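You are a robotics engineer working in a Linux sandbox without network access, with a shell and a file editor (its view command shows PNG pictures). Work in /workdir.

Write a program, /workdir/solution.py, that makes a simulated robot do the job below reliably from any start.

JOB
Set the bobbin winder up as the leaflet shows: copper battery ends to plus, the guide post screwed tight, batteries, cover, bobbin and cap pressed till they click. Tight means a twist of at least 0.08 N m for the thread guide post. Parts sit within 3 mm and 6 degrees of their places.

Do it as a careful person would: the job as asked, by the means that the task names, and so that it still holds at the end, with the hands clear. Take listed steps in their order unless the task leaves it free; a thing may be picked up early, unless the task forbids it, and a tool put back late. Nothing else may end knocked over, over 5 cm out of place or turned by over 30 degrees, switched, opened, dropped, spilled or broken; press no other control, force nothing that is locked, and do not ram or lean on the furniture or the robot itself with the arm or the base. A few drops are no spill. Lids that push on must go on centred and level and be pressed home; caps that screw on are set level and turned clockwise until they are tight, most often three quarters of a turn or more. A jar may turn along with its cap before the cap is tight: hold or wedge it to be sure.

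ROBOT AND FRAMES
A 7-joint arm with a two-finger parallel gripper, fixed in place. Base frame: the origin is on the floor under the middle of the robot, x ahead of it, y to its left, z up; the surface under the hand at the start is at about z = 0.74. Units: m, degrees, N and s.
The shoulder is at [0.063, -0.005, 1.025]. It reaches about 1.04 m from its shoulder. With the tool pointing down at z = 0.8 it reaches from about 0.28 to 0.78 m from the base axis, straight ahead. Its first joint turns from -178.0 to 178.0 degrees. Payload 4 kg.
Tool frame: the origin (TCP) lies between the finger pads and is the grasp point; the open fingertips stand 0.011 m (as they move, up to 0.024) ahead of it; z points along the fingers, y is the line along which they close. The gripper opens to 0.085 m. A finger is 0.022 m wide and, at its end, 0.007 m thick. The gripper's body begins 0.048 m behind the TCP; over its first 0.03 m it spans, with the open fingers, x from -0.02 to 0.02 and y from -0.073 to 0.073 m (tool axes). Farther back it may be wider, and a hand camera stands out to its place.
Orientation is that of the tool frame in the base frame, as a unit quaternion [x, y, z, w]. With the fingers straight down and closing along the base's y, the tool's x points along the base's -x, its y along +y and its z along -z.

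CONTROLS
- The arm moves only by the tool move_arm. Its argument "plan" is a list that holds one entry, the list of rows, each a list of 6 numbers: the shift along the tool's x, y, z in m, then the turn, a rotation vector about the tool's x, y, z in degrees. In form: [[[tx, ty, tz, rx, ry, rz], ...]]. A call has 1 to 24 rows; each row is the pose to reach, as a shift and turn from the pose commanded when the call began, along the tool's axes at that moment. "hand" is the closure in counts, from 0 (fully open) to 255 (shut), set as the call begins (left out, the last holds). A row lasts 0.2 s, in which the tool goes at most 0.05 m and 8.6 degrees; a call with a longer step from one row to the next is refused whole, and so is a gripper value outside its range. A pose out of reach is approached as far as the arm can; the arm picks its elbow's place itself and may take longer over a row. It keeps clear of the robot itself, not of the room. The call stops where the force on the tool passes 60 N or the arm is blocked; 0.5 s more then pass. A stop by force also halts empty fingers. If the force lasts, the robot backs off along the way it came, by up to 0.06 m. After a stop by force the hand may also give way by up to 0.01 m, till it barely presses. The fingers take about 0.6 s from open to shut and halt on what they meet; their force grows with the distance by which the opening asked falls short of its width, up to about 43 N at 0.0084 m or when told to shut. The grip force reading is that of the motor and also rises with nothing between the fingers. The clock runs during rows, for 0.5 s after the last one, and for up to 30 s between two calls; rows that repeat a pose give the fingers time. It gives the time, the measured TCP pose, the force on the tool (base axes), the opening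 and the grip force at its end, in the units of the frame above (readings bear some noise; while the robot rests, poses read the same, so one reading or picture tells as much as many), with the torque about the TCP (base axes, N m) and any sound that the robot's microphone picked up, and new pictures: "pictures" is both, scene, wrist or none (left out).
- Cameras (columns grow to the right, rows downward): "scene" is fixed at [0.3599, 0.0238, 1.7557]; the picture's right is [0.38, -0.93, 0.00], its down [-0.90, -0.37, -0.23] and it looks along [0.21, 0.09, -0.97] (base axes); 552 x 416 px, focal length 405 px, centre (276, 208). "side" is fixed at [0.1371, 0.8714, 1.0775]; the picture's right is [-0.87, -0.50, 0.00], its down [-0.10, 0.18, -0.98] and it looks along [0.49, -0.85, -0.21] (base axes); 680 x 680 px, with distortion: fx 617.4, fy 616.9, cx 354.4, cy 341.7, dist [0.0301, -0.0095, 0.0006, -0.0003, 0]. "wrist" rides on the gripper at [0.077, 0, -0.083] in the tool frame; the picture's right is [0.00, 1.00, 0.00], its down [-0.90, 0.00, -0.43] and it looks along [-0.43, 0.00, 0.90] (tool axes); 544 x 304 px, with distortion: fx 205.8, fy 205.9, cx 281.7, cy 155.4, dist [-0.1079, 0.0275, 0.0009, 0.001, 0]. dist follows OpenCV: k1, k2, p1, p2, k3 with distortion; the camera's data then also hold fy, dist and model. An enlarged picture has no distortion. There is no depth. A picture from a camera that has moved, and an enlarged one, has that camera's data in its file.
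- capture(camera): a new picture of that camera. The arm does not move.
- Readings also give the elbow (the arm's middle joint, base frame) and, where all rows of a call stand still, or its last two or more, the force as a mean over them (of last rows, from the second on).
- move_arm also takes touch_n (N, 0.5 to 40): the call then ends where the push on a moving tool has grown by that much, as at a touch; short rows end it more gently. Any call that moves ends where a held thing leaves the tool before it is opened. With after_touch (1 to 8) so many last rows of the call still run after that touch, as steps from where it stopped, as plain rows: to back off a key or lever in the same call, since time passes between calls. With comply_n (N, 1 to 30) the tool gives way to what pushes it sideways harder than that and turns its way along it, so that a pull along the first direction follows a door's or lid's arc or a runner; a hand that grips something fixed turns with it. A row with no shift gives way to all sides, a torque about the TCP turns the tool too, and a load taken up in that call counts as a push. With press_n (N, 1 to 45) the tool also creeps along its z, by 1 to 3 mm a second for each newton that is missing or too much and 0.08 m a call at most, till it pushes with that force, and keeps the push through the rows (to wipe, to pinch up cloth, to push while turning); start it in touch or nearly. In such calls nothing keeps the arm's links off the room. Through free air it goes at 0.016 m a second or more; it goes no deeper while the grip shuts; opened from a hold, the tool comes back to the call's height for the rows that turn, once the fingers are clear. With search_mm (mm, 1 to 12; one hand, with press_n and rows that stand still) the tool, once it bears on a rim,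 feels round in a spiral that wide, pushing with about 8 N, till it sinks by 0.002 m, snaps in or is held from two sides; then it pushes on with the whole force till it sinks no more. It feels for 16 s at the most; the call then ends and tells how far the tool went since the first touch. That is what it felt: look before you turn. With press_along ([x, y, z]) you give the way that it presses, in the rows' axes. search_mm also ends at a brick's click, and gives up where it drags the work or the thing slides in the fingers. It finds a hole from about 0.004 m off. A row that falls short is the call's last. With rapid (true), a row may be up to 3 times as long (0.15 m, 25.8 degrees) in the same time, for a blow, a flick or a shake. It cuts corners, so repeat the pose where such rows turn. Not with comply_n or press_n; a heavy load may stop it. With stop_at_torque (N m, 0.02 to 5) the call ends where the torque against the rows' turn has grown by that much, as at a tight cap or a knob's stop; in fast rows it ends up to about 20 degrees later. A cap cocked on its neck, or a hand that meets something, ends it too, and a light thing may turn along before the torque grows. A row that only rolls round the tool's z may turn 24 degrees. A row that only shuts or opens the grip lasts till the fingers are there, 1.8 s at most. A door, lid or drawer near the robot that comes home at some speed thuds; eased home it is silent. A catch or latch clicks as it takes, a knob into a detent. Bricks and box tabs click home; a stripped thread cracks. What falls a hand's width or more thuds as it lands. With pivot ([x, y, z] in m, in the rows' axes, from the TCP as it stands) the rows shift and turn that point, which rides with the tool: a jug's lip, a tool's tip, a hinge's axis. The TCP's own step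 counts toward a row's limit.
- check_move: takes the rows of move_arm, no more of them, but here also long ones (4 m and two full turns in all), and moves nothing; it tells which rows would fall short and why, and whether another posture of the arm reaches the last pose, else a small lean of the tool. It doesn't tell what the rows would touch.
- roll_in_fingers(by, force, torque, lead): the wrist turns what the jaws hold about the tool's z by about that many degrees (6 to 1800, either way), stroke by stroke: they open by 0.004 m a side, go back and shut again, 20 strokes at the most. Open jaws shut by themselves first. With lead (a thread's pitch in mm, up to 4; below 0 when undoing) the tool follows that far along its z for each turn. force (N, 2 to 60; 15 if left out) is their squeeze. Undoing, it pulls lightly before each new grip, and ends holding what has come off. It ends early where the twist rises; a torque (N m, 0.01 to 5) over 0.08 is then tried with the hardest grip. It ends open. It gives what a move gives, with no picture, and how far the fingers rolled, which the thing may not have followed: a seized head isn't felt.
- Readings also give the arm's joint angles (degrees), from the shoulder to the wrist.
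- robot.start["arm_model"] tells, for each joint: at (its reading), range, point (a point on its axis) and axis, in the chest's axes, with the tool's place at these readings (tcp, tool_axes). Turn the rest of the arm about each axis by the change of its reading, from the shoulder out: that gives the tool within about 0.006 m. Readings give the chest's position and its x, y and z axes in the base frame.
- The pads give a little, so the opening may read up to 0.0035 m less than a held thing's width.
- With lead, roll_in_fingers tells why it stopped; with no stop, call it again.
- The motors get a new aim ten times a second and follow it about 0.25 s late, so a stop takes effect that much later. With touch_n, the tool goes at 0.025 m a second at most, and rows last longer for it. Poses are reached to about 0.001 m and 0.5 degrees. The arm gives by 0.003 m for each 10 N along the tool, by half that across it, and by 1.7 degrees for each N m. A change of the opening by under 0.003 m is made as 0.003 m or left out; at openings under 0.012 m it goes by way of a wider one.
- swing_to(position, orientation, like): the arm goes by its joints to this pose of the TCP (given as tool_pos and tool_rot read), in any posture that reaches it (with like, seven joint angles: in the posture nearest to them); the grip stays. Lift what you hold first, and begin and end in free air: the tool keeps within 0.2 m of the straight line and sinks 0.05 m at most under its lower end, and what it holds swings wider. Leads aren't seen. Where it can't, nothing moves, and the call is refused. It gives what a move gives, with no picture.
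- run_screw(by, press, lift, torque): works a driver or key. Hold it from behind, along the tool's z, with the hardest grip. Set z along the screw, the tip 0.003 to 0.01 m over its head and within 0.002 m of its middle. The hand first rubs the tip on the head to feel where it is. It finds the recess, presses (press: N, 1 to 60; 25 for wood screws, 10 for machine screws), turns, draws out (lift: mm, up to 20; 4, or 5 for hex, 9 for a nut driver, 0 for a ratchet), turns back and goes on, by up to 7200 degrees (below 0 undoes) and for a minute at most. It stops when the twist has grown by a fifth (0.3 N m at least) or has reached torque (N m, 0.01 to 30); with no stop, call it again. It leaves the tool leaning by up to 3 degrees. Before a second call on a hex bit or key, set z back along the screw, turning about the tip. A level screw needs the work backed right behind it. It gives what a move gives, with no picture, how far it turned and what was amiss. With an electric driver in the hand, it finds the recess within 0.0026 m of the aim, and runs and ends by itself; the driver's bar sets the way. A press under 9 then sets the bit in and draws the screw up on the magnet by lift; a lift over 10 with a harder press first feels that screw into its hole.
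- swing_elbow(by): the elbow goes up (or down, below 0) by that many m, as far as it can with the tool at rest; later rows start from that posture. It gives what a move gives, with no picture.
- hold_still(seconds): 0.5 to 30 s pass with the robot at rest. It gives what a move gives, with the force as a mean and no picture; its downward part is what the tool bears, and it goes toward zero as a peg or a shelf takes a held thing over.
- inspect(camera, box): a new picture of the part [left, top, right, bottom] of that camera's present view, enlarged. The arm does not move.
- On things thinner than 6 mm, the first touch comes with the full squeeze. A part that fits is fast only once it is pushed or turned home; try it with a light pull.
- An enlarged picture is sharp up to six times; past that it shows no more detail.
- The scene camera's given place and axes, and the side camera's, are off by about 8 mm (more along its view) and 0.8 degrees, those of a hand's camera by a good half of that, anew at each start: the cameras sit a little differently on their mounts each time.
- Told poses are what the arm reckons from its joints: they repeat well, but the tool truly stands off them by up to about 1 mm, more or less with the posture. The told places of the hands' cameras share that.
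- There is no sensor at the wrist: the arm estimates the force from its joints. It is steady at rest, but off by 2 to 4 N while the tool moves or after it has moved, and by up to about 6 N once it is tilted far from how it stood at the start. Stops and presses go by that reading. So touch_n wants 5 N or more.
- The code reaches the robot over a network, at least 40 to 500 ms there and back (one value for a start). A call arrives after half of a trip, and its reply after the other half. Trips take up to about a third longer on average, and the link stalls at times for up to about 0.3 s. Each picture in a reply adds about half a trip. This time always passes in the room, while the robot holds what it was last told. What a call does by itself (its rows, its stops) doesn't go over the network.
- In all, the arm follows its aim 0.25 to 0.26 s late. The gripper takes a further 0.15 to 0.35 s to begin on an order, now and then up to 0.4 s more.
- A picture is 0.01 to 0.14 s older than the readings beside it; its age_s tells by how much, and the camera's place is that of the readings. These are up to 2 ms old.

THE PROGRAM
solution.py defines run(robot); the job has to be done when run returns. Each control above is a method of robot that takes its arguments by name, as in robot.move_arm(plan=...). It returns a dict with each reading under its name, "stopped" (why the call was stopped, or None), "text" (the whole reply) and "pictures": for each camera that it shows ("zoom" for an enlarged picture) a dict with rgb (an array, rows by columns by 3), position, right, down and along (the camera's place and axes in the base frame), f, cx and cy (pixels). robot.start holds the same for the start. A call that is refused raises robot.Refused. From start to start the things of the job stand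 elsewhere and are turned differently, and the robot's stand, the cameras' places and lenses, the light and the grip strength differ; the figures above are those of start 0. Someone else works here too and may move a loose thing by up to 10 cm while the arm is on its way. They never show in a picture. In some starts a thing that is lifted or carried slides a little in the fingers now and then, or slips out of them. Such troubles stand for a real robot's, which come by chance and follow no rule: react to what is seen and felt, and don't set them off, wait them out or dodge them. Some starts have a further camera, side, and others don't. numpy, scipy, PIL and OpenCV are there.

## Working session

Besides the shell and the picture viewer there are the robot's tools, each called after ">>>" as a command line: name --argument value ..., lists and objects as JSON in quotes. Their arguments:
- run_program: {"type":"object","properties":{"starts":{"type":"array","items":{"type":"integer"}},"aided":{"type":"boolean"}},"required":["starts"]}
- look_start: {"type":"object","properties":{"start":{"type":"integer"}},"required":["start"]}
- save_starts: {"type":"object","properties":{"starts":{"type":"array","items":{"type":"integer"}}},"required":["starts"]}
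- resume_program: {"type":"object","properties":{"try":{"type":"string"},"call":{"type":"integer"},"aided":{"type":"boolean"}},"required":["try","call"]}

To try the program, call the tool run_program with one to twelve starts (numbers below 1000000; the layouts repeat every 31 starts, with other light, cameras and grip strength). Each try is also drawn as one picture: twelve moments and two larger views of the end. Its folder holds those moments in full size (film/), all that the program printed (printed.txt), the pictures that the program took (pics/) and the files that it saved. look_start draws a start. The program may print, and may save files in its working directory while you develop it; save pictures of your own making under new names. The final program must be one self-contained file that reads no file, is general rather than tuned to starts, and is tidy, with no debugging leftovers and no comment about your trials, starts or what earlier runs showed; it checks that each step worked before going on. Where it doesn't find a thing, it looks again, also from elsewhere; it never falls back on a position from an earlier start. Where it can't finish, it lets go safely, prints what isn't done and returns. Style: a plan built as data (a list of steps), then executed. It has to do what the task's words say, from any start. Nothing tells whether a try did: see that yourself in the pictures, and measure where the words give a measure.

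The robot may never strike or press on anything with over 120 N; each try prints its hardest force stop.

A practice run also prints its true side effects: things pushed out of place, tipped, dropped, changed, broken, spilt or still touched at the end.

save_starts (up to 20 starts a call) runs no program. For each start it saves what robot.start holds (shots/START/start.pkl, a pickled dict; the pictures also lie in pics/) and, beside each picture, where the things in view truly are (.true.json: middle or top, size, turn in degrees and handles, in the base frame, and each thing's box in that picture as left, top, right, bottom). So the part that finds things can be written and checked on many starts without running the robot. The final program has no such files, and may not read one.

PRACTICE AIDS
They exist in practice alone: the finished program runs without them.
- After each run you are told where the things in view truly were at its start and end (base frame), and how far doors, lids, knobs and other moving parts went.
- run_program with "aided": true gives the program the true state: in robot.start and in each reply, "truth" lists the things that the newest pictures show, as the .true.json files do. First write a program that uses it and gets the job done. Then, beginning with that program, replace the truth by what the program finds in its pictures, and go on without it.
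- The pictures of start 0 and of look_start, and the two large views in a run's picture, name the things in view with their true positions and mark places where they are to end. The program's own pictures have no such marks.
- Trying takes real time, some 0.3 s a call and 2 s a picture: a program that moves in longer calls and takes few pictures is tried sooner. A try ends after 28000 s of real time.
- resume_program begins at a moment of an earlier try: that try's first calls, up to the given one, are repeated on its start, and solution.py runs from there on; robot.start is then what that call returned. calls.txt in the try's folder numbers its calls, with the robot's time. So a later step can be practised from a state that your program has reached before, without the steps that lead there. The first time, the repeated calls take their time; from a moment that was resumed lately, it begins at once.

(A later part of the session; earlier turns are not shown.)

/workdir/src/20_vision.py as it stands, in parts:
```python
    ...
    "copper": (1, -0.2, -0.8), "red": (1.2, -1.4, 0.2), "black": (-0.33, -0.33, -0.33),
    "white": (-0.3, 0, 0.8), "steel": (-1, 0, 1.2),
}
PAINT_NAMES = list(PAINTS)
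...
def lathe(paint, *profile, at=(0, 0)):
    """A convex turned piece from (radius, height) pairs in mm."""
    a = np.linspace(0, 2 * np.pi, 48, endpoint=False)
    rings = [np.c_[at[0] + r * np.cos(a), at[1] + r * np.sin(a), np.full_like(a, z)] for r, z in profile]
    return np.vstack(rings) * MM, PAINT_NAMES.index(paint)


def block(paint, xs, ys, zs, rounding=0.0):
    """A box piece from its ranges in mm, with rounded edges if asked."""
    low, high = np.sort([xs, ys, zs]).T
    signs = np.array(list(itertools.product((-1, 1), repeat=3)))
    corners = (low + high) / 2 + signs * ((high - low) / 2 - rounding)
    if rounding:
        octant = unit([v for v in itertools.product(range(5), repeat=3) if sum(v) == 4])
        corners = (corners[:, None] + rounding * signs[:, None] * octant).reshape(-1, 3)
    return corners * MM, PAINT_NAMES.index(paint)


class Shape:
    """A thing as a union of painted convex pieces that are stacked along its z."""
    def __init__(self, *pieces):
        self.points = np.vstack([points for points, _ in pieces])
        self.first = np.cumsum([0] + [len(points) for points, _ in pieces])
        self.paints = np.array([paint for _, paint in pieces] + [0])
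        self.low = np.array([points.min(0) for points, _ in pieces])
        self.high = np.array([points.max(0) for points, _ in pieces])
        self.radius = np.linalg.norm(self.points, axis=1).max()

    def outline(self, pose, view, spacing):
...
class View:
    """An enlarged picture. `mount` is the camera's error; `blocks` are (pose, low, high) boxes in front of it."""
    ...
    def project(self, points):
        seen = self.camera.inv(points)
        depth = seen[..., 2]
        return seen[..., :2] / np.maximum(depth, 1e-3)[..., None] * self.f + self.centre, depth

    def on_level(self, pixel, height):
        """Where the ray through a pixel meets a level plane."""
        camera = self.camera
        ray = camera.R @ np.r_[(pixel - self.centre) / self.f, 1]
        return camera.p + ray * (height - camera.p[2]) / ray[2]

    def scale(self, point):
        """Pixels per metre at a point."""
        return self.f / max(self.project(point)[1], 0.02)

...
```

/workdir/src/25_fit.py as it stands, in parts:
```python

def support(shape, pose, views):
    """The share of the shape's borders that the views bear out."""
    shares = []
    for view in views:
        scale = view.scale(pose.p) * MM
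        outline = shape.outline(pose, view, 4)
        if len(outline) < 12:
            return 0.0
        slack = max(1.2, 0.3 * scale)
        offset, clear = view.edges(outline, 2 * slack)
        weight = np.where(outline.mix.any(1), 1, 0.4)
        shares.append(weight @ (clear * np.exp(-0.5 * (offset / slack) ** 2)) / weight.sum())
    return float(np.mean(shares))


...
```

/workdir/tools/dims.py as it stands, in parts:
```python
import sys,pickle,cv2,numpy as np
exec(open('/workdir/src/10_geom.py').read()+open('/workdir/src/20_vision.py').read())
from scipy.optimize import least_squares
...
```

```bash
cd /workdir && cp -r src src_old && cat > src/10_geom.py <<'E'
"""Sets up the bobbin winder: batteries, cover, guide post, bobbin, spool and cap.

Every thing is a small painted model that is fitted to the hand camera's pictures. The same models tell which
grasps and routes are clear. PLAN, near the end, lists the steps; Job carries them out and checks each.
"""
import functools
import itertools
from dataclasses import dataclass

import cv2
import numpy as np
from scipy.spatial.transform import Rotation

MM = 0.001
X, Y, Z = np.eye(3)


class Trouble(Exception):
    """Something did not go as it should."""


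# ---------------------------------------------------------------- geometry

def unit(v):
    v = np.asarray(v, float)
    return v / np.maximum(np.linalg.norm(v, axis=-1, keepdims=True), 1e-12)


def rotation(vector):
    """The matrix of a rotation vector in degrees."""
    return cv2.Rodrigues(np.radians(vector))[0]


def turn(axis, degrees):
    return rotation(unit(axis) * degrees)


def turn_of(R):
    """The rotation vector of a matrix, in degrees."""
    return Rotation.from_matrix(R).as_rotvec(degrees=True)


def angle(a, b):
    return float(np.degrees(np.arccos(np.clip(unit(a) @ unit(b), -1, 1))))


def heading(v):
    return float(np.degrees(np.arctan2(v[1], v[0])))


def wrap(degrees):
    return (degrees + 180) % 360 - 180


def align(a, b):
    """The smallest rotation that takes direction a to direction b."""
    axis = np.cross(a, b)
    if np.linalg.norm(axis) < 1e-9:
        axis = np.cross(a, X if abs(a[0]) < 0.9 else Y)
    return turn(axis, angle(a, b))


def grid(middle, half_x, half_y, pitch):
    """Points on a level rectangle about a pose."""
    xs, ys = (np.arange(-(half // pitch), half // pitch + 1) * pitch for half in (half_x, half_y))
    return middle(np.stack(np.meshgrid(xs, ys, 0), -1).reshape(-1, 3))


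class Pose:
    """A rigid placement: position p and axes R."""

    def __init__(self, p=(0, 0, 0), R=None):
        self.p = np.array(p, float)
        self.R = np.eye(3) if R is None else np.array(R, float)

    def __matmul__(self, other):
        return Pose(self(other.p), self.R @ other.R)

    def __call__(self, points):
        return np.asarray(points) @ self.R.T + self.p

    @property
    def inv(self):
        return Pose(-self.R.T @ self.p, self.R.T)

    @property
    def axis(self):
        return self.R[:, 2]

    def moved(self, shift):
        return Pose(self.p + shift, self.R)

    def turned(self, R, about=None):
        about = self.p if about is None else about
        return Pose(about + R @ (self.p - about), R @ self.R)
E
python3 - <<'E'
s=open('/workdir/src/20_vision.py').read()
s=s.replace('''    "white": (-0.3, 0, 0.8), "steel": (-1, 0, 1.2),
''','''    "white": (-0.3, 0, 0.8), "steel": (-1, 0, 1.2), "mat": (1, -2, 1),
''')
s=s.replace('''    return np.vstack(rings) * MM, PAINT_NAMES.index(paint)
''','''    return np.vstack(rings) * MM, PAINT_NAMES.index(paint), max(r for r, _ in profile) * MM
''')
s=s.replace('''    return corners * MM, PAINT_NAMES.index(paint)
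''','''    return corners * MM, PAINT_NAMES.index(paint), rounding * MM
''')
s=s.replace('''        self.points = np.vstack([points for points, _ in pieces])
        self.first = np.cumsum([0] + [len(points) for points, _ in pieces])
        self.paints = np.array([paint for _, paint in pieces] + [0])
        self.low = np.array([points.min(0) for points, _ in pieces])
        self.high = np.array([points.max(0) for points, _ in pieces])
        self.radius = np.linalg.norm(self.points, axis=1).max()
''','''        self.pieces = pieces
        clouds, paints, roundings = zip(*pieces)
        self.points = np.vstack(clouds)
        self.first = np.cumsum([0] + [len(cloud) for cloud in clouds])
        self.paints = np.array(paints + (0,))
        self.roundings = np.array(roundings)
        self.low = np.array([cloud.min(0) for cloud in clouds])
        self.high = np.array([cloud.max(0) for cloud in clouds])
        self.bounds = self.low.min(0), self.high.max(0)
        self.radius = np.linalg.norm(self.points, axis=1).max()

    def resting(self, spot, R):
        """The pose in which the shape, turned by R, rests on a spot."""
        return Pose(spot - Z * (self.points @ R[2]).min(), R)

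    def distances(self, points):
        """How far each point (rows) is from each piece (columns)."""
        beyond = np.abs(points[:, None] - (self.low + self.high) / 2) - (self.high - self.low) / 2
        across = np.linalg.norm(np.maximum(beyond[..., :2] + self.roundings[:, None], 0), axis=-1) - self.roundings
        return np.hypot(np.maximum(across, 0), np.maximum(beyond[..., 2], 0))
''')
open('/workdir/src/20_vision.py','w').write(s)
s=open('/workdir/src/25_fit.py').read()
s=s.replace('''

def support(''','''

def scan(shape, turns, spots, view, blur):
    """How well a view bears out the shape in each of the turns (rows), resting on each of the spots (columns)."""
    middle = spots.mean(0)
    sigma = max(0.8, blur * view.scale(middle))
    logs = cv2.GaussianBlur(np.log(view.rgb + 10), (0, 0), sigma)
    slopes = [cv2.Sobel(logs, -1, dx, 1 - dx, scale=0.32 * np.hypot(sigma, 1)) for dx in (1, 0)]
    scores = np.zeros((len(turns), len(spots)))
    for k, R in enumerate(turns):
        pose = shape.resting(middle, R)
        outline = shape.outline(pose, view, max(2.0, shape.radius * view.scale(middle) / 6))
        if len(outline) < 8:
            continue
        pixels = view.project((spots - middle)[:, None] + pose(outline.local))[0].astype(np.float32)
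        drop = -sum(cv2.remap(slope, pixels, None, cv2.INTER_LINEAR) * normal[:, None].astype(np.float32)
                    for slope, normal in zip(slopes, outline.normal.T))
        step = np.einsum("ijk,jk->ij", drop, outline.mix)
        painted = outline.mix.any(1)
        step[:, ~painted] = 0.3 * np.abs(drop[:, ~painted].sum(-1))
        weight = np.where(painted, 1, 0.4)
        scores[k] = np.tanh(step / 0.25) @ weight / weight.sum()
    return scores


def support(''',1)
open('/workdir/src/25_fit.py','w').write(s)
E
cat >> src/30_models.py <<'E'
MAT = Shape(block("mat", (-120, 120), (-270, 270), (-9, 0)))
LEAFLET = Shape(block("white", (0, 2), (-210, 210), (0, 282)))
SHIRT = Shape(lathe("teal", (95, 0), (95, 25), (50, 70)))
E
cat > src/40_arm.py <<'E'


# ---------------------------------------------------------------- the arm and its hand camera

SHOULDER = np.array([0.06, 0, 1.025])
UPPER_ARM, FOREARM, WRIST_TO_TCP = 0.4208, 0.3143, 0.3095
WIDE_OPEN = 0.0853
DOWN = np.diag([-1.0, 1, -1])


def fingertip(width):
    """How far the fingertips stand ahead of the TCP at an opening."""
    splay = 0.0371 - (0.085 - width) / 2
    return 0.0107 + 0.95 * (np.sqrt(0.0568 ** 2 - splay ** 2) - 0.043)


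def finger_boxes(width):
    """The fingers and their links as (low, high) boxes in the tool's axes."""
    tip, half = fingertip(width) / MM, width / 2 / MM
    sections = [(11, half, half + 8, tip - 5, tip), (11, half, half + 10.5, tip - 12, tip - 5),
                (11, half, half + 13, tip - 38, tip - 12), (14, half, half + 31, tip - 56, tip - 38),
                (20, half, max(half + 31, 64), -95, tip - 56)]
    return [np.sort([(-x, side * y0, z0), (x, side * y1, z1)], axis=0) * MM
            for x, y0, y1, z0, z1 in sections for side in (-1, 1)]


BODY_BOXES = np.array([[(-20, -38, -95), (20, 38, -48)], [(-42, -42, -360), (42, 42, -95)],
                       [(-55, -20, -118), (-26, 20, -80)], [(38, -15, -125), (96, 15, -79)],
                       [(30, -49, -158), (76, 49, -134)]]) * MM


@functools.lru_cache(maxsize=None)
def hand_points(millimetres):
    """Points on the surface of the hand at an opening, closer together near the fingertips."""
    clouds = []
    for low, high in [*finger_boxes(millimetres * MM), *BODY_BOXES]:
        spacing = np.interp(-high[2], (0, 0.04, 0.1), (0.004, 0.007, 0.016))
        lines = [np.linspace(a, b, 2 + int((b - a) / spacing)) for a, b in zip(low, high)]
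        points = np.stack(np.meshgrid(*lines), -1).reshape(-1, 3)
        clouds.append(points[np.any((points == low) | (points == high), axis=1)])
    return np.vstack(clouds)


def outward(point):
    """The level direction from the shoulder to a point."""
    return unit((point - SHOULDER) * (1, 1, 0))


def stance(pose):
    """A tool pose as position, lean and roll. The roll is nil with the camera on the far side."""
    lean = align(-Z, pose.axis)
    return np.r_[pose.p, turn_of(lean)[:2], wrap(heading(lean.T @ pose.R[:, 0]) - heading(outward(pose.p)))]


def between(start, goal, step, degrees=8):
    """Evenly spaced tool poses up to a goal, rolling the way that keeps the last joint off its stops."""
    def pose_at(s):
        return Pose(s[:3], rotation([s[3], s[4], 0]) @ turn(Z, s[5] + heading(outward(s[:3])) + 180) @ DOWN)

    a, b = stance(start), stance(goal)
    rough = [pose_at(s) for s in np.linspace(a, b, 9)]
    swing = 8 * max(np.linalg.norm(turn_of(p.R.T @ q.R)) for p, q in zip(rough, rough[1:]))
    count = int(max(np.linalg.norm(goal.p - start.p) / step, swing / degrees)) + 1
    return [pose_at(s) for s in np.linspace(a, b, count + 1)[1:]]


def strain(pose, allowance=0.0):
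    """How awkward a tool pose is for the arm: about 1 is much, and infinite is too much."""
    wrist = pose.p - WRIST_TO_TCP * pose.axis - SHOULDER
    span, tilt = np.linalg.norm(wrist), angle(pose.axis, -Z)
    if not 0.29 - 0.02 * allowance < span < 0.728 + 0.005 * allowance or tilt > 66 + 5 * allowance:
        return np.inf
    ahead = (UPPER_ARM ** 2 - FOREARM ** 2 + span ** 2) / (2 * span)
    elbow = ahead * wrist / span + np.sqrt(UPPER_ARM ** 2 - ahead ** 2) * unit(Z - wrist * wrist[2] / span ** 2)
    bend, roll = angle(wrist - elbow, pose.axis), abs(stance(pose)[5])
    if bend > 108 + 6 * allowance or roll > 145 + 15 * allowance:
        return np.inf
    return ((tilt / 60) ** 2 + (roll / 145) ** 4 + 0.1 * (roll / 145) ** 2
            + 0.5 * (max(0, span - 0.69) / 0.04) ** 2 + (max(0, 30 - bend) / 30) ** 2)


class Arm:
    """The robot's controls in terms of poses. Rows start from the measured pose, which takes out its lag."""

    def __init__(self, robot):
        self.robot = robot
        self.clicks = 0
        self.read(robot.start)
        self.lens = robot.start["pictures"]["wrist"]
        self.eye = self.pose.inv @ View(self.lens).told
        self.mount = Pose()

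    def read(self, reply):
        self.pose = Pose(reply["tool_pos"], Rotation.from_quat(reply["tool_rot"]).as_matrix())
        self.width = reply["width"]
        self.clicks += "snap" in reply["text"]
        return reply

    def follow(self, poses, **options):
        """Go through poses. Tells whether a touch that was asked for ended the move."""
        for first in range(0, len(poses), 22):
            steps = [self.pose.inv @ pose for pose in poses[first:first + 22]]
            rows = [np.r_[step.p, turn_of(step.R)].tolist() for step in steps + steps[-1:]]
            reply = self.read(self.robot.move_arm(plan=[rows], **options))
            if "as much as was asked" in (reply["stopped"] or ""):
                return True
            if reply["stopped"] or "out of reach" in reply["text"]:
                raise Trouble(reply["stopped"] or "a pose was out of reach")
        return False

    def move(self, goal, step=0.03):
        self.follow(between(self.pose, goal, step))

    def feel(self, goal, force, step=0.002):
        """Creep toward a goal till the push has grown by `force`. Tells whether it has."""
        step = max(step, np.linalg.norm(goal.p - self.pose.p) / 21.5)
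        return self.follow(between(self.pose, goal, step), touch_n=force)

    def jaws(self, width):
        counts = int(np.clip(round(255 * (1 - width / WIDE_OPEN)), 0, 255))
        self.read(self.robot.move_arm(plan=[[[0] * 6] * 2], hand=counts))

    def unwind(self, goal):
        """Swing to a pose, with the elbow up and the wrist in the middle of its ranges."""
        like = [heading(outward(goal.p)), 0, 0, 100, 0, 50, 0]
        quaternion = Rotation.from_matrix(goal.R).as_quat()
        self.read(self.robot.swing_to(position=goal.p.tolist(), orientation=quaternion.tolist(), like=like))

    def aimed(self, target, distance, tilt, side=0):
        """The tool pose that shows a target well above the fingers in the picture."""
        R = turn(Z, heading(outward(target)) + side + 180) @ DOWN @ turn(Y, tilt)
        ray = R @ self.eye.R @ unit([0, -0.22, 1])
        return Pose(target - distance * ray - R @ self.eye.p, R)

    def look(self, point=None, size=None):
        """The hand camera's whole view, or the part of it that shows `size` metres about a point."""
        whole = np.array(self.lens["rgb"].shape[1::-1], float)
        middle, half = whole / 2, whole / 2
        if point is not None:
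            seen = (self.pose @ self.eye @ self.mount).inv(point)
            ray = seen[:2] / seen[2]
            k1, k2 = self.lens["dist"][:2]
            middle = ray * (1 + k1 * (ray @ ray) + k2 * (ray @ ray) ** 2) * self.lens["f"]
            half = half * np.clip(size / seen[2] * self.lens["f"] / whole[1], 1 / 6, 1)
            middle = np.clip(middle + (self.lens["cx"], self.lens["cy"]), half, whole - half)
        reply = self.robot.inspect(camera="wrist", box=np.r_[middle - half, middle + half].tolist())
        blocks = [(self.pose, low - 0.7 * MM, high + 0.7 * MM) for low, high in finger_boxes(self.width)]
        return View(reply["pictures"]["zoom"], self.mount, blocks)
E
cat > exp/d1.py <<'E'


def run(robot):
    import pickle
    arm = Arm(robot)
    scene = View(robot.start["pictures"]["scene"])
    hint = scene.on_level(scene.centre, 0.75)
    arm.move(arm.pose.moved(Z * (1.1 - arm.pose.p[2])), 0.045)
    goal = arm.aimed(hint, 0.46, 35)
    arm.unwind(goal); print('goal', goal.p, arm.pose.p, strain(goal))
    log = []
    def keep(tag, v):
        log.append(dict(tag=tag, rgb=np.clip(v.raw, 0, 255), position=v.told.p, right=v.told.R[:, 0], down=v.told.R[:, 1], along=v.told.R[:, 2], f=v.f, cx=v.centre[0] + .5, cy=v.centre[1] + .5, tp=arm.pose.p, tR=arm.pose.R, w=arm.width))
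    init = View.__init__
    def init2(s, picture, *a): init(s, picture, *a); s.raw = picture['rgb']
    View.__init__ = init2
    keep('wide', arm.look())
    r = robot.capture(camera='scene')
    T = {(t['name'], tuple(t['centre'])): t for t in r['truth'] + robot.start['truth']}
    r = robot.capture(camera='wrist'); T.update({(t['name'], tuple(t['centre'])): t for t in r['truth']}); print(r['joint angles'])
    things = []
    for t in T.values():
        if not any(t['name'] == u['name'] and np.linalg.norm(np.subtract(t['centre'], u['centre'])) < 0.005 for u in things): things.append(t)
    for t in things:
        if t['name'] in ('bobbin winder board', 'bobbin winder leaflet', 'teal t-shirt'): continue
        keep(t['name'], arm.look(np.array(t['centre']), 0.24 if t['name'] == 'bobbin winder' else 0.12 if 'cover' in t['name'] else 0.08))
    pickle.dump((log, things), open('log.pkl', 'wb'))
E
cat src/*.py exp/d1.py > solution.py; python3 -c "import solution"
```

```text
(no output)
```

>>> run_program --starts '[32,33,34,40]' --aided true

```text
start 32: the program crashed; ended at 10 s after 5 calls; force stops 0; side effects: none; picture: runs/013_start32/film.png
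truly, at the start (base frame, m): bobbin winder middle [0.667, 0.17, 0.791], turned -90.0 degrees; winding spool middle [0.823, 0.307, 0.761], turned -1.0 degrees; battery middle [0.613, -0.02, 0.756], turned -90.0 degrees; battery middle [0.663, -0.02, 0.756], turned -90.0 degrees; battery cover middle [0.538, -0.009, 0.757], turned 110.0 degrees; thread guide post middle [0.53, 0.131, 0.751], turned 94.0 degrees; empty bobbin middle [0.527, 0.322, 0.746], turned -79.0 degrees; spool cap middle [0.571, 0.221, 0.757], turned 104.0 degrees
truly, at the end (base frame, m): bobbin winder middle [0.667, 0.17, 0.791], turned -90.0 degrees; winding spool middle [0.823, 0.307, 0.761], turned -1.0 degrees; battery middle [0.613, -0.02, 0.756], turned -90.0 degrees; battery middle [0.663, -0.02, 0.756], turned -90.0 degrees; battery cover middle [0.538, -0.009, 0.757], turned 110.0 degrees; thread guide post middle [0.53, 0.131, 0.751], turned 94.0 degrees; empty bobbin middle [0.527, 0.322, 0.746], turned -79.0 degrees; spool cap middle [0.571, 0.221, 0.757], turned 104.0 degrees; bobbin winder board middle [0.687, 0.17, 0.746], turned -90.0 degrees
goal [0.40010281 0.12700488 1.06441267] [0.3997 0.1269 1.0643] 0.3402777971780936
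Traceback (most recent call last):
  File "solution.py", line 564, in run
    r = robot.capture(camera='wrist'); T.update({(t['name'], tuple(t['centre'])): t for t in r['truth']}); print(r['joint angles'])
                                                                                                                 ~^^^^^^^^^^^^^^^^
KeyError: 'joint angles'

start 33: the program crashed; ended at 7 s after 5 calls; force stops 0; side effects: none; picture: runs/013_start33/film.png
truly, at the start (base frame, m): bobbin winder middle [0.582, 0.267, 0.791], turned 121.0 degrees; winding spool middle [0.656, 0.516, 0.77], turned -142.0 degrees; battery middle [0.463, 0.091, 0.756], turned -93.0 degrees; battery middle [0.513, 0.088, 0.756], turned -93.0 degrees; battery cover middle [0.383, 0.09, 0.757], turned -164.0 degrees; thread guide post middle [0.416, 0.462, 0.751], turned -124.0 degrees; empty bobbin middle [0.453, 0.307, 0.755], turned -35.0 degrees; spool cap middle [0.409, 0.591, 0.748], turned -81.0 degrees
truly, at the end (base frame, m): bobbin winder middle [0.582, 0.267, 0.791], turned 121.0 degrees; winding spool middle [0.656, 0.516, 0.77], turned -142.0 degrees; battery middle [0.463, 0.091, 0.756], turned -93.0 degrees; battery middle [0.513, 0.088, 0.756], turned -93.0 degrees; battery cover middle [0.383, 0.09, 0.757], turned -164.0 degrees; thread guide post middle [0.416, 0.462, 0.751], turned -124.0 degrees; empty bobbin middle [0.453, 0.307, 0.755], turned -35.0 degrees; spool cap middle [0.409, 0.591, 0.748], turned -81.0 degrees; bobbin winder board middle [0.547, 0.276, 0.746], turned -93.0 degrees
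goal [0.3088364  0.18079117 1.06463604] [0.3089 0.1804 1.0644] 0.3402777901090618
Traceback (most recent call last):
  File "solution.py", line 564, in run
    r = robot.capture(camera='wrist'); T.update({(t['name'], tuple(t['centre'])): t for t in r['truth']}); print(r['joint angles'])
                                                                                                                 ~^^^^^^^^^^^^^^^^
KeyError: 'joint angles'

start 34: the program crashed; ended at 10 s after 5 calls; force stops 0; side effects: none; picture: runs/013_start34/film.png
truly, at the start (base frame, m): bobbin winder middle [0.55, 0.086, 0.791], turned 50.0 degrees; winding spool middle [0.533, 0.383, 0.755], turned -10.0 degrees; battery middle [0.513, -0.12, 0.756], turned -90.0 degrees; battery middle [0.563, -0.12, 0.756], turned -90.0 degrees; battery cover middle [0.444, -0.119, 0.758], turned -33.0 degrees; thread guide post middle [0.497, 0.245, 0.76], turned -177.0 degrees; empty bobbin middle [0.717, 0.271, 0.75], turned -114.0 degrees; spool cap middle [0.73, 0.14, 0.748], turned -18.0 degrees
truly, at the end (base frame, m): bobbin winder middle [0.55, 0.086, 0.791], turned 50.0 degrees; winding spool middle [0.533, 0.383, 0.755], turned -10.0 degrees; battery middle [0.513, -0.12, 0.756], turned -90.0 degrees; battery middle [0.563, -0.12, 0.756], turned -90.0 degrees; battery cover middle [0.444, -0.119, 0.758], turned -33.0 degrees; thread guide post middle [0.497, 0.245, 0.76], turned -177.0 degrees; empty bobbin middle [0.717, 0.271, 0.75], turned -114.0 degrees; spool cap middle [0.73, 0.14, 0.748], turned -18.0 degrees; bobbin winder board middle [0.587, 0.07, 0.746], turned -90.0 degrees
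goal [0.3203287  0.03631925 1.06446091] [0.3203 0.0357 1.0644] 0.34027784662829547
Traceback (most recent call last):
  File "solution.py", line 564, in run
    r = robot.capture(camera='wrist'); T.update({(t['name'], tuple(t['centre'])): t for t in r['truth']}); print(r['joint angles'])
                                                                                                                 ~^^^^^^^^^^^^^^^^
KeyError: 'joint angles'

start 40: the program crashed; ended at 10 s after 5 calls; force stops 0; side effects: none; picture: runs/013_start40/film.png
truly, at the start (base frame, m): bobbin winder middle [0.665, 0.123, 0.791], turned 39.0 degrees; winding spool middle [0.764, 0.304, 0.77], turned 167.0 degrees; battery middle [0.569, -0.059, 0.756], turned -92.0 degrees; battery middle [0.619, -0.061, 0.756], turned -92.0 degrees; battery cover middle [0.612, -0.161, 0.758], turned 50.0 degrees; thread guide post middle [0.489, 0.043, 0.751], turned -96.0 degrees; empty bobbin middle [0.544, 0.377, 0.755], turned 88.0 degrees; spool cap middle [0.705, 0.464, 0.748], turned 25.0 degrees
truly, at the end (base frame, m): bobbin winder middle [0.665, 0.123, 0.791], turned 39.0 degrees; winding spool middle [0.764, 0.304, 0.77], turned 167.0 degrees; battery middle [0.569, -0.059, 0.756], turned -92.0 degrees; battery middle [0.619, -0.061, 0.756], turned -92.0 degrees; battery cover middle [0.612, -0.161, 0.758], turned 50.0 degrees; thread guide post middle [0.489, 0.043, 0.751], turned -96.0 degrees; empty bobbin middle [0.544, 0.377, 0.755], turned 88.0 degrees; spool cap middle [0.705, 0.464, 0.748], turned 25.0 degrees; bobbin winder board middle [0.65, 0.128, 0.746], turned -92.0 degrees
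goal [0.40651871 0.0348173  1.06375023] [0.4064 0.0353 1.0635] 0.34027777800407594
Traceback (most recent call last):
  File "solution.py", line 564, in run
    r = robot.capture(camera='wrist'); T.update({(t['name'], tuple(t['centre'])): t for t in r['truth']}); print(r['joint angles'])
                                                                                                                 ~^^^^^^^^^^^^^^^^
KeyError: 'joint angles'
```

```bash
cd /workdir && sed -i "s/; print(r\['joint angles'\])//" exp/d1.py && cat src/*.py exp/d1.py > solution.py
```

```text
(no output)
```

>>> run_program --starts '[31,32,33,34,35,36,37,38,39,40]' --aided true

```text
start 31: the program ran to its end; ended at 8 s after 13 calls; force stops 0; side effects: none; picture: runs/014_start31/film.png
truly, at the start (base frame, m): bobbin winder middle [0.651, 0.1, 0.791], turned 93.0 degrees; winding spool middle [0.482, 0.33, 0.761], turned -88.0 degrees; battery middle [0.563, -0.07, 0.756], turned -90.0 degrees; battery middle [0.613, -0.07, 0.756], turned -90.0 degrees; battery cover middle [0.479, 0.0, 0.752], turned 8.0 degrees; thread guide post middle [0.523, 0.211, 0.76], turned 43.0 degrees; empty bobbin middle [0.792, 0.28, 0.746], turned -134.0 degrees; spool cap middle [0.489, 0.146, 0.748], turned -125.0 degrees; bobbin winder board middle [0.637, 0.12, 0.746], turned -90.0 degrees
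truly, at the end (base frame, m): bobbin winder middle [0.651, 0.1, 0.791], turned 93.0 degrees; winding spool middle [0.482, 0.33, 0.761], turned -88.0 degrees; battery middle [0.563, -0.07, 0.756], turned -90.0 degrees; battery middle [0.613, -0.07, 0.756], turned -90.0 degrees; battery cover middle [0.479, 0.0, 0.752], turned 8.0 degrees; thread guide post middle [0.523, 0.211, 0.76], turned 43.0 degrees; empty bobbin middle [0.792, 0.28, 0.746], turned -134.0 degrees; spool cap middle [0.489, 0.146, 0.748], turned -125.0 degrees; bobbin winder board middle [0.637, 0.12, 0.746], turned -90.0 degrees
goal [0.39303818 0.05070953 1.06416326] [0.3926 0.0507 1.0638] 0.3402778652955005

start 32: the program ran to its end; ended at 12 s after 13 calls; force stops 0; side effects: none; picture: runs/014_start32/film.png
truly, at the start (base frame, m): bobbin winder middle [0.667, 0.17, 0.791], turned -90.0 degrees; winding spool middle [0.823, 0.307, 0.761], turned -1.0 degrees; battery middle [0.613, -0.02, 0.756], turned -90.0 degrees; battery middle [0.663, -0.02, 0.756], turned -90.0 degrees; battery cover middle [0.538, -0.009, 0.757], turned 110.0 degrees; thread guide post middle [0.53, 0.131, 0.751], turned 94.0 degrees; empty bobbin middle [0.527, 0.322, 0.746], turned -79.0 degrees; spool cap middle [0.571, 0.221, 0.757], turned 104.0 degrees
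truly, at the end (base frame, m): bobbin winder middle [0.667, 0.17, 0.791], turned -90.0 degrees; winding spool middle [0.823, 0.307, 0.761], turned -1.0 degrees; battery middle [0.613, -0.02, 0.756], turned -90.0 degrees; battery middle [0.663, -0.02, 0.756], turned -90.0 degrees; battery cover middle [0.538, -0.009, 0.757], turned 110.0 degrees; thread guide post middle [0.53, 0.131, 0.751], turned 94.0 degrees; empty bobbin middle [0.527, 0.322, 0.746], turned -79.0 degrees; spool cap middle [0.571, 0.221, 0.757], turned 104.0 degrees; bobbin winder board middle [0.687, 0.17, 0.746], turned -90.0 degrees
goal [0.40010281 0.12700488 1.06441267] [0.3997 0.1269 1.0643] 0.3402777971780936

start 33: the program ran to its end; ended at 10 s after 13 calls; force stops 0; side effects: none; picture: runs/014_start33/film.png
truly, at the start (base frame, m): bobbin winder middle [0.582, 0.267, 0.791], turned 121.0 degrees; winding spool middle [0.656, 0.516, 0.77], turned -142.0 degrees; battery middle [0.463, 0.091, 0.756], turned -93.0 degrees; battery middle [0.513, 0.088, 0.756], turned -93.0 degrees; battery cover middle [0.383, 0.09, 0.757], turned -164.0 degrees; thread guide post middle [0.416, 0.462, 0.751], turned -124.0 degrees; empty bobbin middle [0.453, 0.307, 0.755], turned -35.0 degrees; spool cap middle [0.409, 0.591, 0.748], turned -81.0 degrees
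truly, at the end (base frame, m): bobbin winder middle [0.582, 0.267, 0.791], turned 121.0 degrees; winding spool middle [0.656, 0.516, 0.77], turned -142.0 degrees; battery middle [0.463, 0.091, 0.756], turned -93.0 degrees; battery middle [0.513, 0.088, 0.756], turned -93.0 degrees; battery cover middle [0.383, 0.09, 0.757], turned -164.0 degrees; thread guide post middle [0.416, 0.462, 0.751], turned -124.0 degrees; empty bobbin middle [0.453, 0.307, 0.755], turned -35.0 degrees; spool cap middle [0.409, 0.591, 0.748], turned -81.0 degrees; bobbin winder board middle [0.547, 0.276, 0.746], turned -93.0 degrees
goal [0.3088364  0.18079117 1.06463604] [0.3083 0.1804 1.0646] 0.3402777901090618

start 34: the program ran to its end; ended at 12 s after 13 calls; force stops 0; side effects: none; picture: runs/014_start34/film.png
truly, at the start (base frame, m): bobbin winder middle [0.55, 0.086, 0.791], turned 50.0 degrees; winding spool middle [0.533, 0.383, 0.755], turned -10.0 degrees; battery middle [0.513, -0.12, 0.756], turned -90.0 degrees; battery middle [0.563, -0.12, 0.756], turned -90.0 degrees; battery cover middle [0.444, -0.119, 0.758], turned -33.0 degrees; thread guide post middle [0.497, 0.245, 0.76], turned -177.0 degrees; empty bobbin middle [0.717, 0.271, 0.75], turned -114.0 degrees; spool cap middle [0.73, 0.14, 0.748], turned -18.0 degrees
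truly, at the end (base frame, m): bobbin winder middle [0.55, 0.086, 0.791], turned 50.0 degrees; winding spool middle [0.533, 0.383, 0.755], turned -10.0 degrees; battery middle [0.513, -0.12, 0.756], turned -90.0 degrees; battery middle [0.563, -0.12, 0.756], turned -90.0 degrees; battery cover middle [0.444, -0.119, 0.758], turned -33.0 degrees; thread guide post middle [0.497, 0.245, 0.76], turned -177.0 degrees; empty bobbin middle [0.717, 0.271, 0.75], turned -114.0 degrees; spool cap middle [0.73, 0.14, 0.748], turned -18.0 degrees; bobbin winder board middle [0.587, 0.07, 0.746], turned -90.0 degrees
goal [0.3203287  0.03631925 1.06446091] [0.3203 0.0357 1.0644] 0.34027784662829547

start 35: the program ran to its end; ended at 14 s after 13 calls; force stops 0; side effects: none; picture: runs/014_start35/film.png
truly, at the start (base frame, m): bobbin winder middle [0.546, 0.077, 0.791], turned -17.0 degrees; winding spool middle [0.673, 0.422, 0.761], turned 161.0 degrees; battery middle [0.513, -0.07, 0.756], turned -90.0 degrees; battery middle [0.563, -0.07, 0.756], turned -90.0 degrees; battery cover middle [0.682, -0.055, 0.761], turned -77.0 degrees; thread guide post middle [0.711, 0.082, 0.757], turned -25.0 degrees; empty bobbin middle [0.681, 0.317, 0.755], turned -170.0 degrees; spool cap middle [0.555, 0.183, 0.757], turned 90.0 degrees; bobbin winder board middle [0.587, 0.12, 0.746], turned -90.0 degrees
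truly, at the end (base frame, m): bobbin winder middle [0.546, 0.077, 0.791], turned -17.0 degrees; winding spool middle [0.673, 0.422, 0.761], turned 161.0 degrees; battery middle [0.513, -0.07, 0.756], turned -90.0 degrees; battery middle [0.563, -0.07, 0.756], turned -90.0 degrees; battery cover middle [0.682, -0.055, 0.761], turned -77.0 degrees; thread guide post middle [0.711, 0.082, 0.757], turned -25.0 degrees; empty bobbin middle [0.681, 0.317, 0.755], turned -170.0 degrees; spool cap middle [0.555, 0.183, 0.757], turned 90.0 degrees; bobbin winder board middle [0.587, 0.12, 0.746], turned -90.0 degrees
goal [0.37273872 0.06042422 1.06396587] [0.3729 0.0604 1.0639] 0.3402779203795138

start 36: the program ran to its end; ended at 10 s after 13 calls; force stops 0; side effects: none; picture: runs/014_start36/film.png
truly, at the start (base frame, m): bobbin winder middle [0.565, 0.2, 0.791], turned -90.0 degrees; winding spool middle [0.469, 0.396, 0.77], turned -126.0 degrees; battery middle [0.51, 0.011, 0.756], turned -90.0 degrees; battery middle [0.56, 0.01, 0.756], turned -90.0 degrees; battery cover middle [0.682, 0.046, 0.761], turned 132.0 degrees; thread guide post middle [0.723, 0.238, 0.751], turned 17.0 degrees; empty bobbin middle [0.475, 0.117, 0.755], turned 77.0 degrees; spool cap middle [0.426, 0.16, 0.748], turned 30.0 degrees; bobbin winder board middle [0.585, 0.2, 0.746], turned -90.0 degrees
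truly, at the end (base frame, m): bobbin winder middle [0.565, 0.2, 0.791], turned -90.0 degrees; winding spool middle [0.469, 0.396, 0.77], turned -126.0 degrees; battery middle [0.51, 0.011, 0.756], turned -90.0 degrees; battery middle [0.56, 0.01, 0.756], turned -90.0 degrees; battery cover middle [0.682, 0.046, 0.761], turned 132.0 degrees; thread guide post middle [0.723, 0.238, 0.751], turned 17.0 degrees; empty bobbin middle [0.475, 0.117, 0.755], turned 77.0 degrees; spool cap middle [0.426, 0.16, 0.748], turned 30.0 degrees; bobbin winder board middle [0.585, 0.2, 0.746], turned -90.0 degrees
goal [0.34353677 0.12639354 1.06439643] [0.3436 0.1268 1.0644] 0.340277796045569

start 37: the program ran to its end; ended at 11 s after 13 calls; force stops 0; side effects: none; picture: runs/014_start37/film.png
truly, at the start (base frame, m): bobbin winder middle [0.601, 0.128, 0.791], turned 178.0 degrees; winding spool middle [0.661, 0.481, 0.755], turned -171.0 degrees; battery middle [0.513, -0.02, 0.756], turned -90.0 degrees; battery middle [0.563, -0.02, 0.756], turned -90.0 degrees; battery cover middle [0.512, 0.259, 0.761], turned 71.0 degrees; thread guide post middle [0.441, 0.248, 0.751], turned -168.0 degrees; empty bobbin middle [0.433, 0.12, 0.746], turned 54.0 degrees; spool cap middle [0.712, 0.235, 0.755], turned 10.0 degrees; bobbin winder board middle [0.587, 0.17, 0.746], turned -90.0 degrees; bobbin winder leaflet middle [0.877, 0.31, 0.873], turned -94.0 degrees
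truly, at the end (base frame, m): bobbin winder middle [0.601, 0.128, 0.791], turned 178.0 degrees; winding spool middle [0.661, 0.481, 0.755], turned -171.0 degrees; battery middle [0.513, -0.02, 0.756], turned -90.0 degrees; battery middle [0.563, -0.02, 0.756], turned -90.0 degrees; battery cover middle [0.512, 0.259, 0.761], turned 71.0 degrees; thread guide post middle [0.441, 0.248, 0.751], turned -168.0 degrees; empty bobbin middle [0.433, 0.12, 0.746], turned 54.0 degrees; spool cap middle [0.712, 0.235, 0.755], turned 10.0 degrees; bobbin winder board middle [0.587, 0.17, 0.746], turned -90.0 degrees
goal [0.34637316 0.1541895  1.06457719] [0.3467 0.1543 1.0648] 0.3402779430965348

start 38: the program ran to its end; ended at 12 s after 13 calls; force stops 0; side effects: none; picture: runs/014_start38/film.png
truly, at the start (base frame, m): bobbin winder middle [0.691, 0.168, 0.791], turned 132.0 degrees; winding spool middle [0.804, 0.407, 0.755], turned 90.0 degrees; battery middle [0.592, -0.033, 0.756], turned -88.0 degrees; battery middle [0.642, -0.031, 0.756], turned -88.0 degrees; battery cover middle [0.491, -0.036, 0.752], turned 6.0 degrees; thread guide post middle [0.695, 0.314, 0.76], turned -67.0 degrees; empty bobbin middle [0.477, 0.278, 0.746], turned -142.0 degrees; spool cap middle [0.553, 0.168, 0.757], turned -55.0 degrees
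truly, at the end (base frame, m): bobbin winder middle [0.691, 0.168, 0.791], turned 132.0 degrees; winding spool middle [0.804, 0.407, 0.755], turned 90.0 degrees; battery middle [0.592, -0.033, 0.756], turned -88.0 degrees; battery middle [0.642, -0.031, 0.756], turned -88.0 degrees; battery cover middle [0.491, -0.036, 0.752], turned 6.0 degrees; thread guide post middle [0.695, 0.314, 0.76], turned -67.0 degrees; empty bobbin middle [0.477, 0.278, 0.746], turned -142.0 degrees; spool cap middle [0.553, 0.168, 0.757], turned -55.0 degrees; bobbin winder board middle [0.658, 0.16, 0.746], turned -88.0 degrees
goal [0.35821198 0.16075065 1.06332591] [0.3579 0.1611 1.0637] 0.3402781042326695

start 39: the program ran to its end; ended at 10 s after 13 calls; force stops 0; side effects: none; picture: runs/014_start39/film.png
truly, at the start (base frame, m): bobbin winder middle [0.638, 0.023, 0.791], turned 7.0 degrees; winding spool middle [0.425, 0.313, 0.755], turned 103.0 degrees; battery middle [0.518, -0.113, 0.756], turned -90.0 degrees; battery middle [0.568, -0.113, 0.756], turned -90.0 degrees; battery cover middle [0.482, -0.023, 0.761], turned -156.0 degrees; thread guide post middle [0.695, 0.149, 0.76], turned -44.0 degrees; empty bobbin middle [0.443, 0.178, 0.746], turned -103.0 degrees; spool cap middle [0.597, 0.144, 0.757], turned -179.0 degrees; bobbin winder board middle [0.591, 0.077, 0.746], turned -90.0 degrees
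truly, at the end (base frame, m): bobbin winder middle [0.638, 0.023, 0.791], turned 7.0 degrees; winding spool middle [0.425, 0.313, 0.755], turned 103.0 degrees; battery middle [0.518, -0.113, 0.756], turned -90.0 degrees; battery middle [0.568, -0.113, 0.756], turned -90.0 degrees; battery cover middle [0.482, -0.023, 0.761], turned -156.0 degrees; thread guide post middle [0.695, 0.149, 0.76], turned -44.0 degrees; empty bobbin middle [0.443, 0.178, 0.746], turned -103.0 degrees; spool cap middle [0.597, 0.144, 0.757], turned -179.0 degrees; bobbin winder board middle [0.591, 0.077, 0.746], turned -90.0 degrees
goal [0.3402734  0.06285395 1.06448418] [0.3401 0.0628 1.0648] 0.3402778355430625

start 40: the program ran to its end; ended at 11 s after 13 calls; force stops 0; side effects: none; picture: runs/014_start40/film.png
truly, at the start (base frame, m): bobbin winder middle [0.665, 0.123, 0.791], turned 39.0 degrees; winding spool middle [0.764, 0.304, 0.77], turned 167.0 degrees; battery middle [0.569, -0.059, 0.756], turned -92.0 degrees; battery middle [0.619, -0.061, 0.756], turned -92.0 degrees; battery cover middle [0.612, -0.161, 0.758], turned 50.0 degrees; thread guide post middle [0.489, 0.043, 0.751], turned -96.0 degrees; empty bobbin middle [0.544, 0.377, 0.755], turned 88.0 degrees; spool cap middle [0.705, 0.464, 0.748], turned 25.0 degrees
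truly, at the end (base frame, m): bobbin winder middle [0.665, 0.123, 0.791], turned 39.0 degrees; winding spool middle [0.764, 0.304, 0.77], turned 167.0 degrees; battery middle [0.569, -0.059, 0.756], turned -92.0 degrees; battery middle [0.619, -0.061, 0.756], turned -92.0 degrees; battery cover middle [0.612, -0.161, 0.758], turned 50.0 degrees; thread guide post middle [0.489, 0.043, 0.751], turned -96.0 degrees; empty bobbin middle [0.544, 0.377, 0.755], turned 88.0 degrees; spool cap middle [0.705, 0.464, 0.748], turned 25.0 degrees; bobbin winder board middle [0.65, 0.128, 0.746], turned -92.0 degrees
goal [0.40651871 0.0348173  1.06375023] [0.4063 0.0345 1.0641] 0.34027777800407594
```

```bash
ls /workdir/runs | tail -12
```

```text
013_start34
013_start40
014_start31
014_start32
014_start33
014_start34
014_start35
014_start36
014_start37
014_start38
014_start39
014_start40
```

```bash
cd /workdir && python3 - <<'E'
import pickle,cv2,numpy as np,glob
ims=[]
for s in range(31,40):
    L,T=pickle.load(open(f'runs/014_start{s}/log.pkl','rb')); ims.append(L[0]['rgb'][...,::-1]); print(L[0]['f'],L[0]['cx'],L[0]['cy'],len(L),end=' | ')
cv2.imwrite('v/a.png',np.vstack([np.hstack(ims[i:i+3]) for i in range(0,9,3)]))
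rows=[]
for s in range(31,41):
    L,T=pickle.load(open(f'runs/014_start{s}/log.pkl','rb'))
    r=[[l for l in L if l['tag']==n][0]['rgb'][40:264,160:384,::-1] for n in('bobbin winder','battery','battery cover','thread guide post','empty bobbin','winding spool','spool cap')]
    rows.append(np.hstack([cv2.resize(x,(130,130),interpolation=cv2.INTER_AREA) for x in r]))
cv2.imwrite('v/b.png',np.hstack([np.vstack(rows[:5]),np.vstack(rows[5:])]))
E
```

```text
184.3 282.3 157.3 9 | 184.3 282.3 157.3 9 | 184.3 282.3 157.3 9 | 184.3 282.3 157.3 9 | 184.3 282.3 157.3 9 | 184.3 282.3 157.3 9 | 184.3 282.3 157.3 9 | 184.3 282.3 157.3 9 | 184.3 282.3 157.3 9 | 
```

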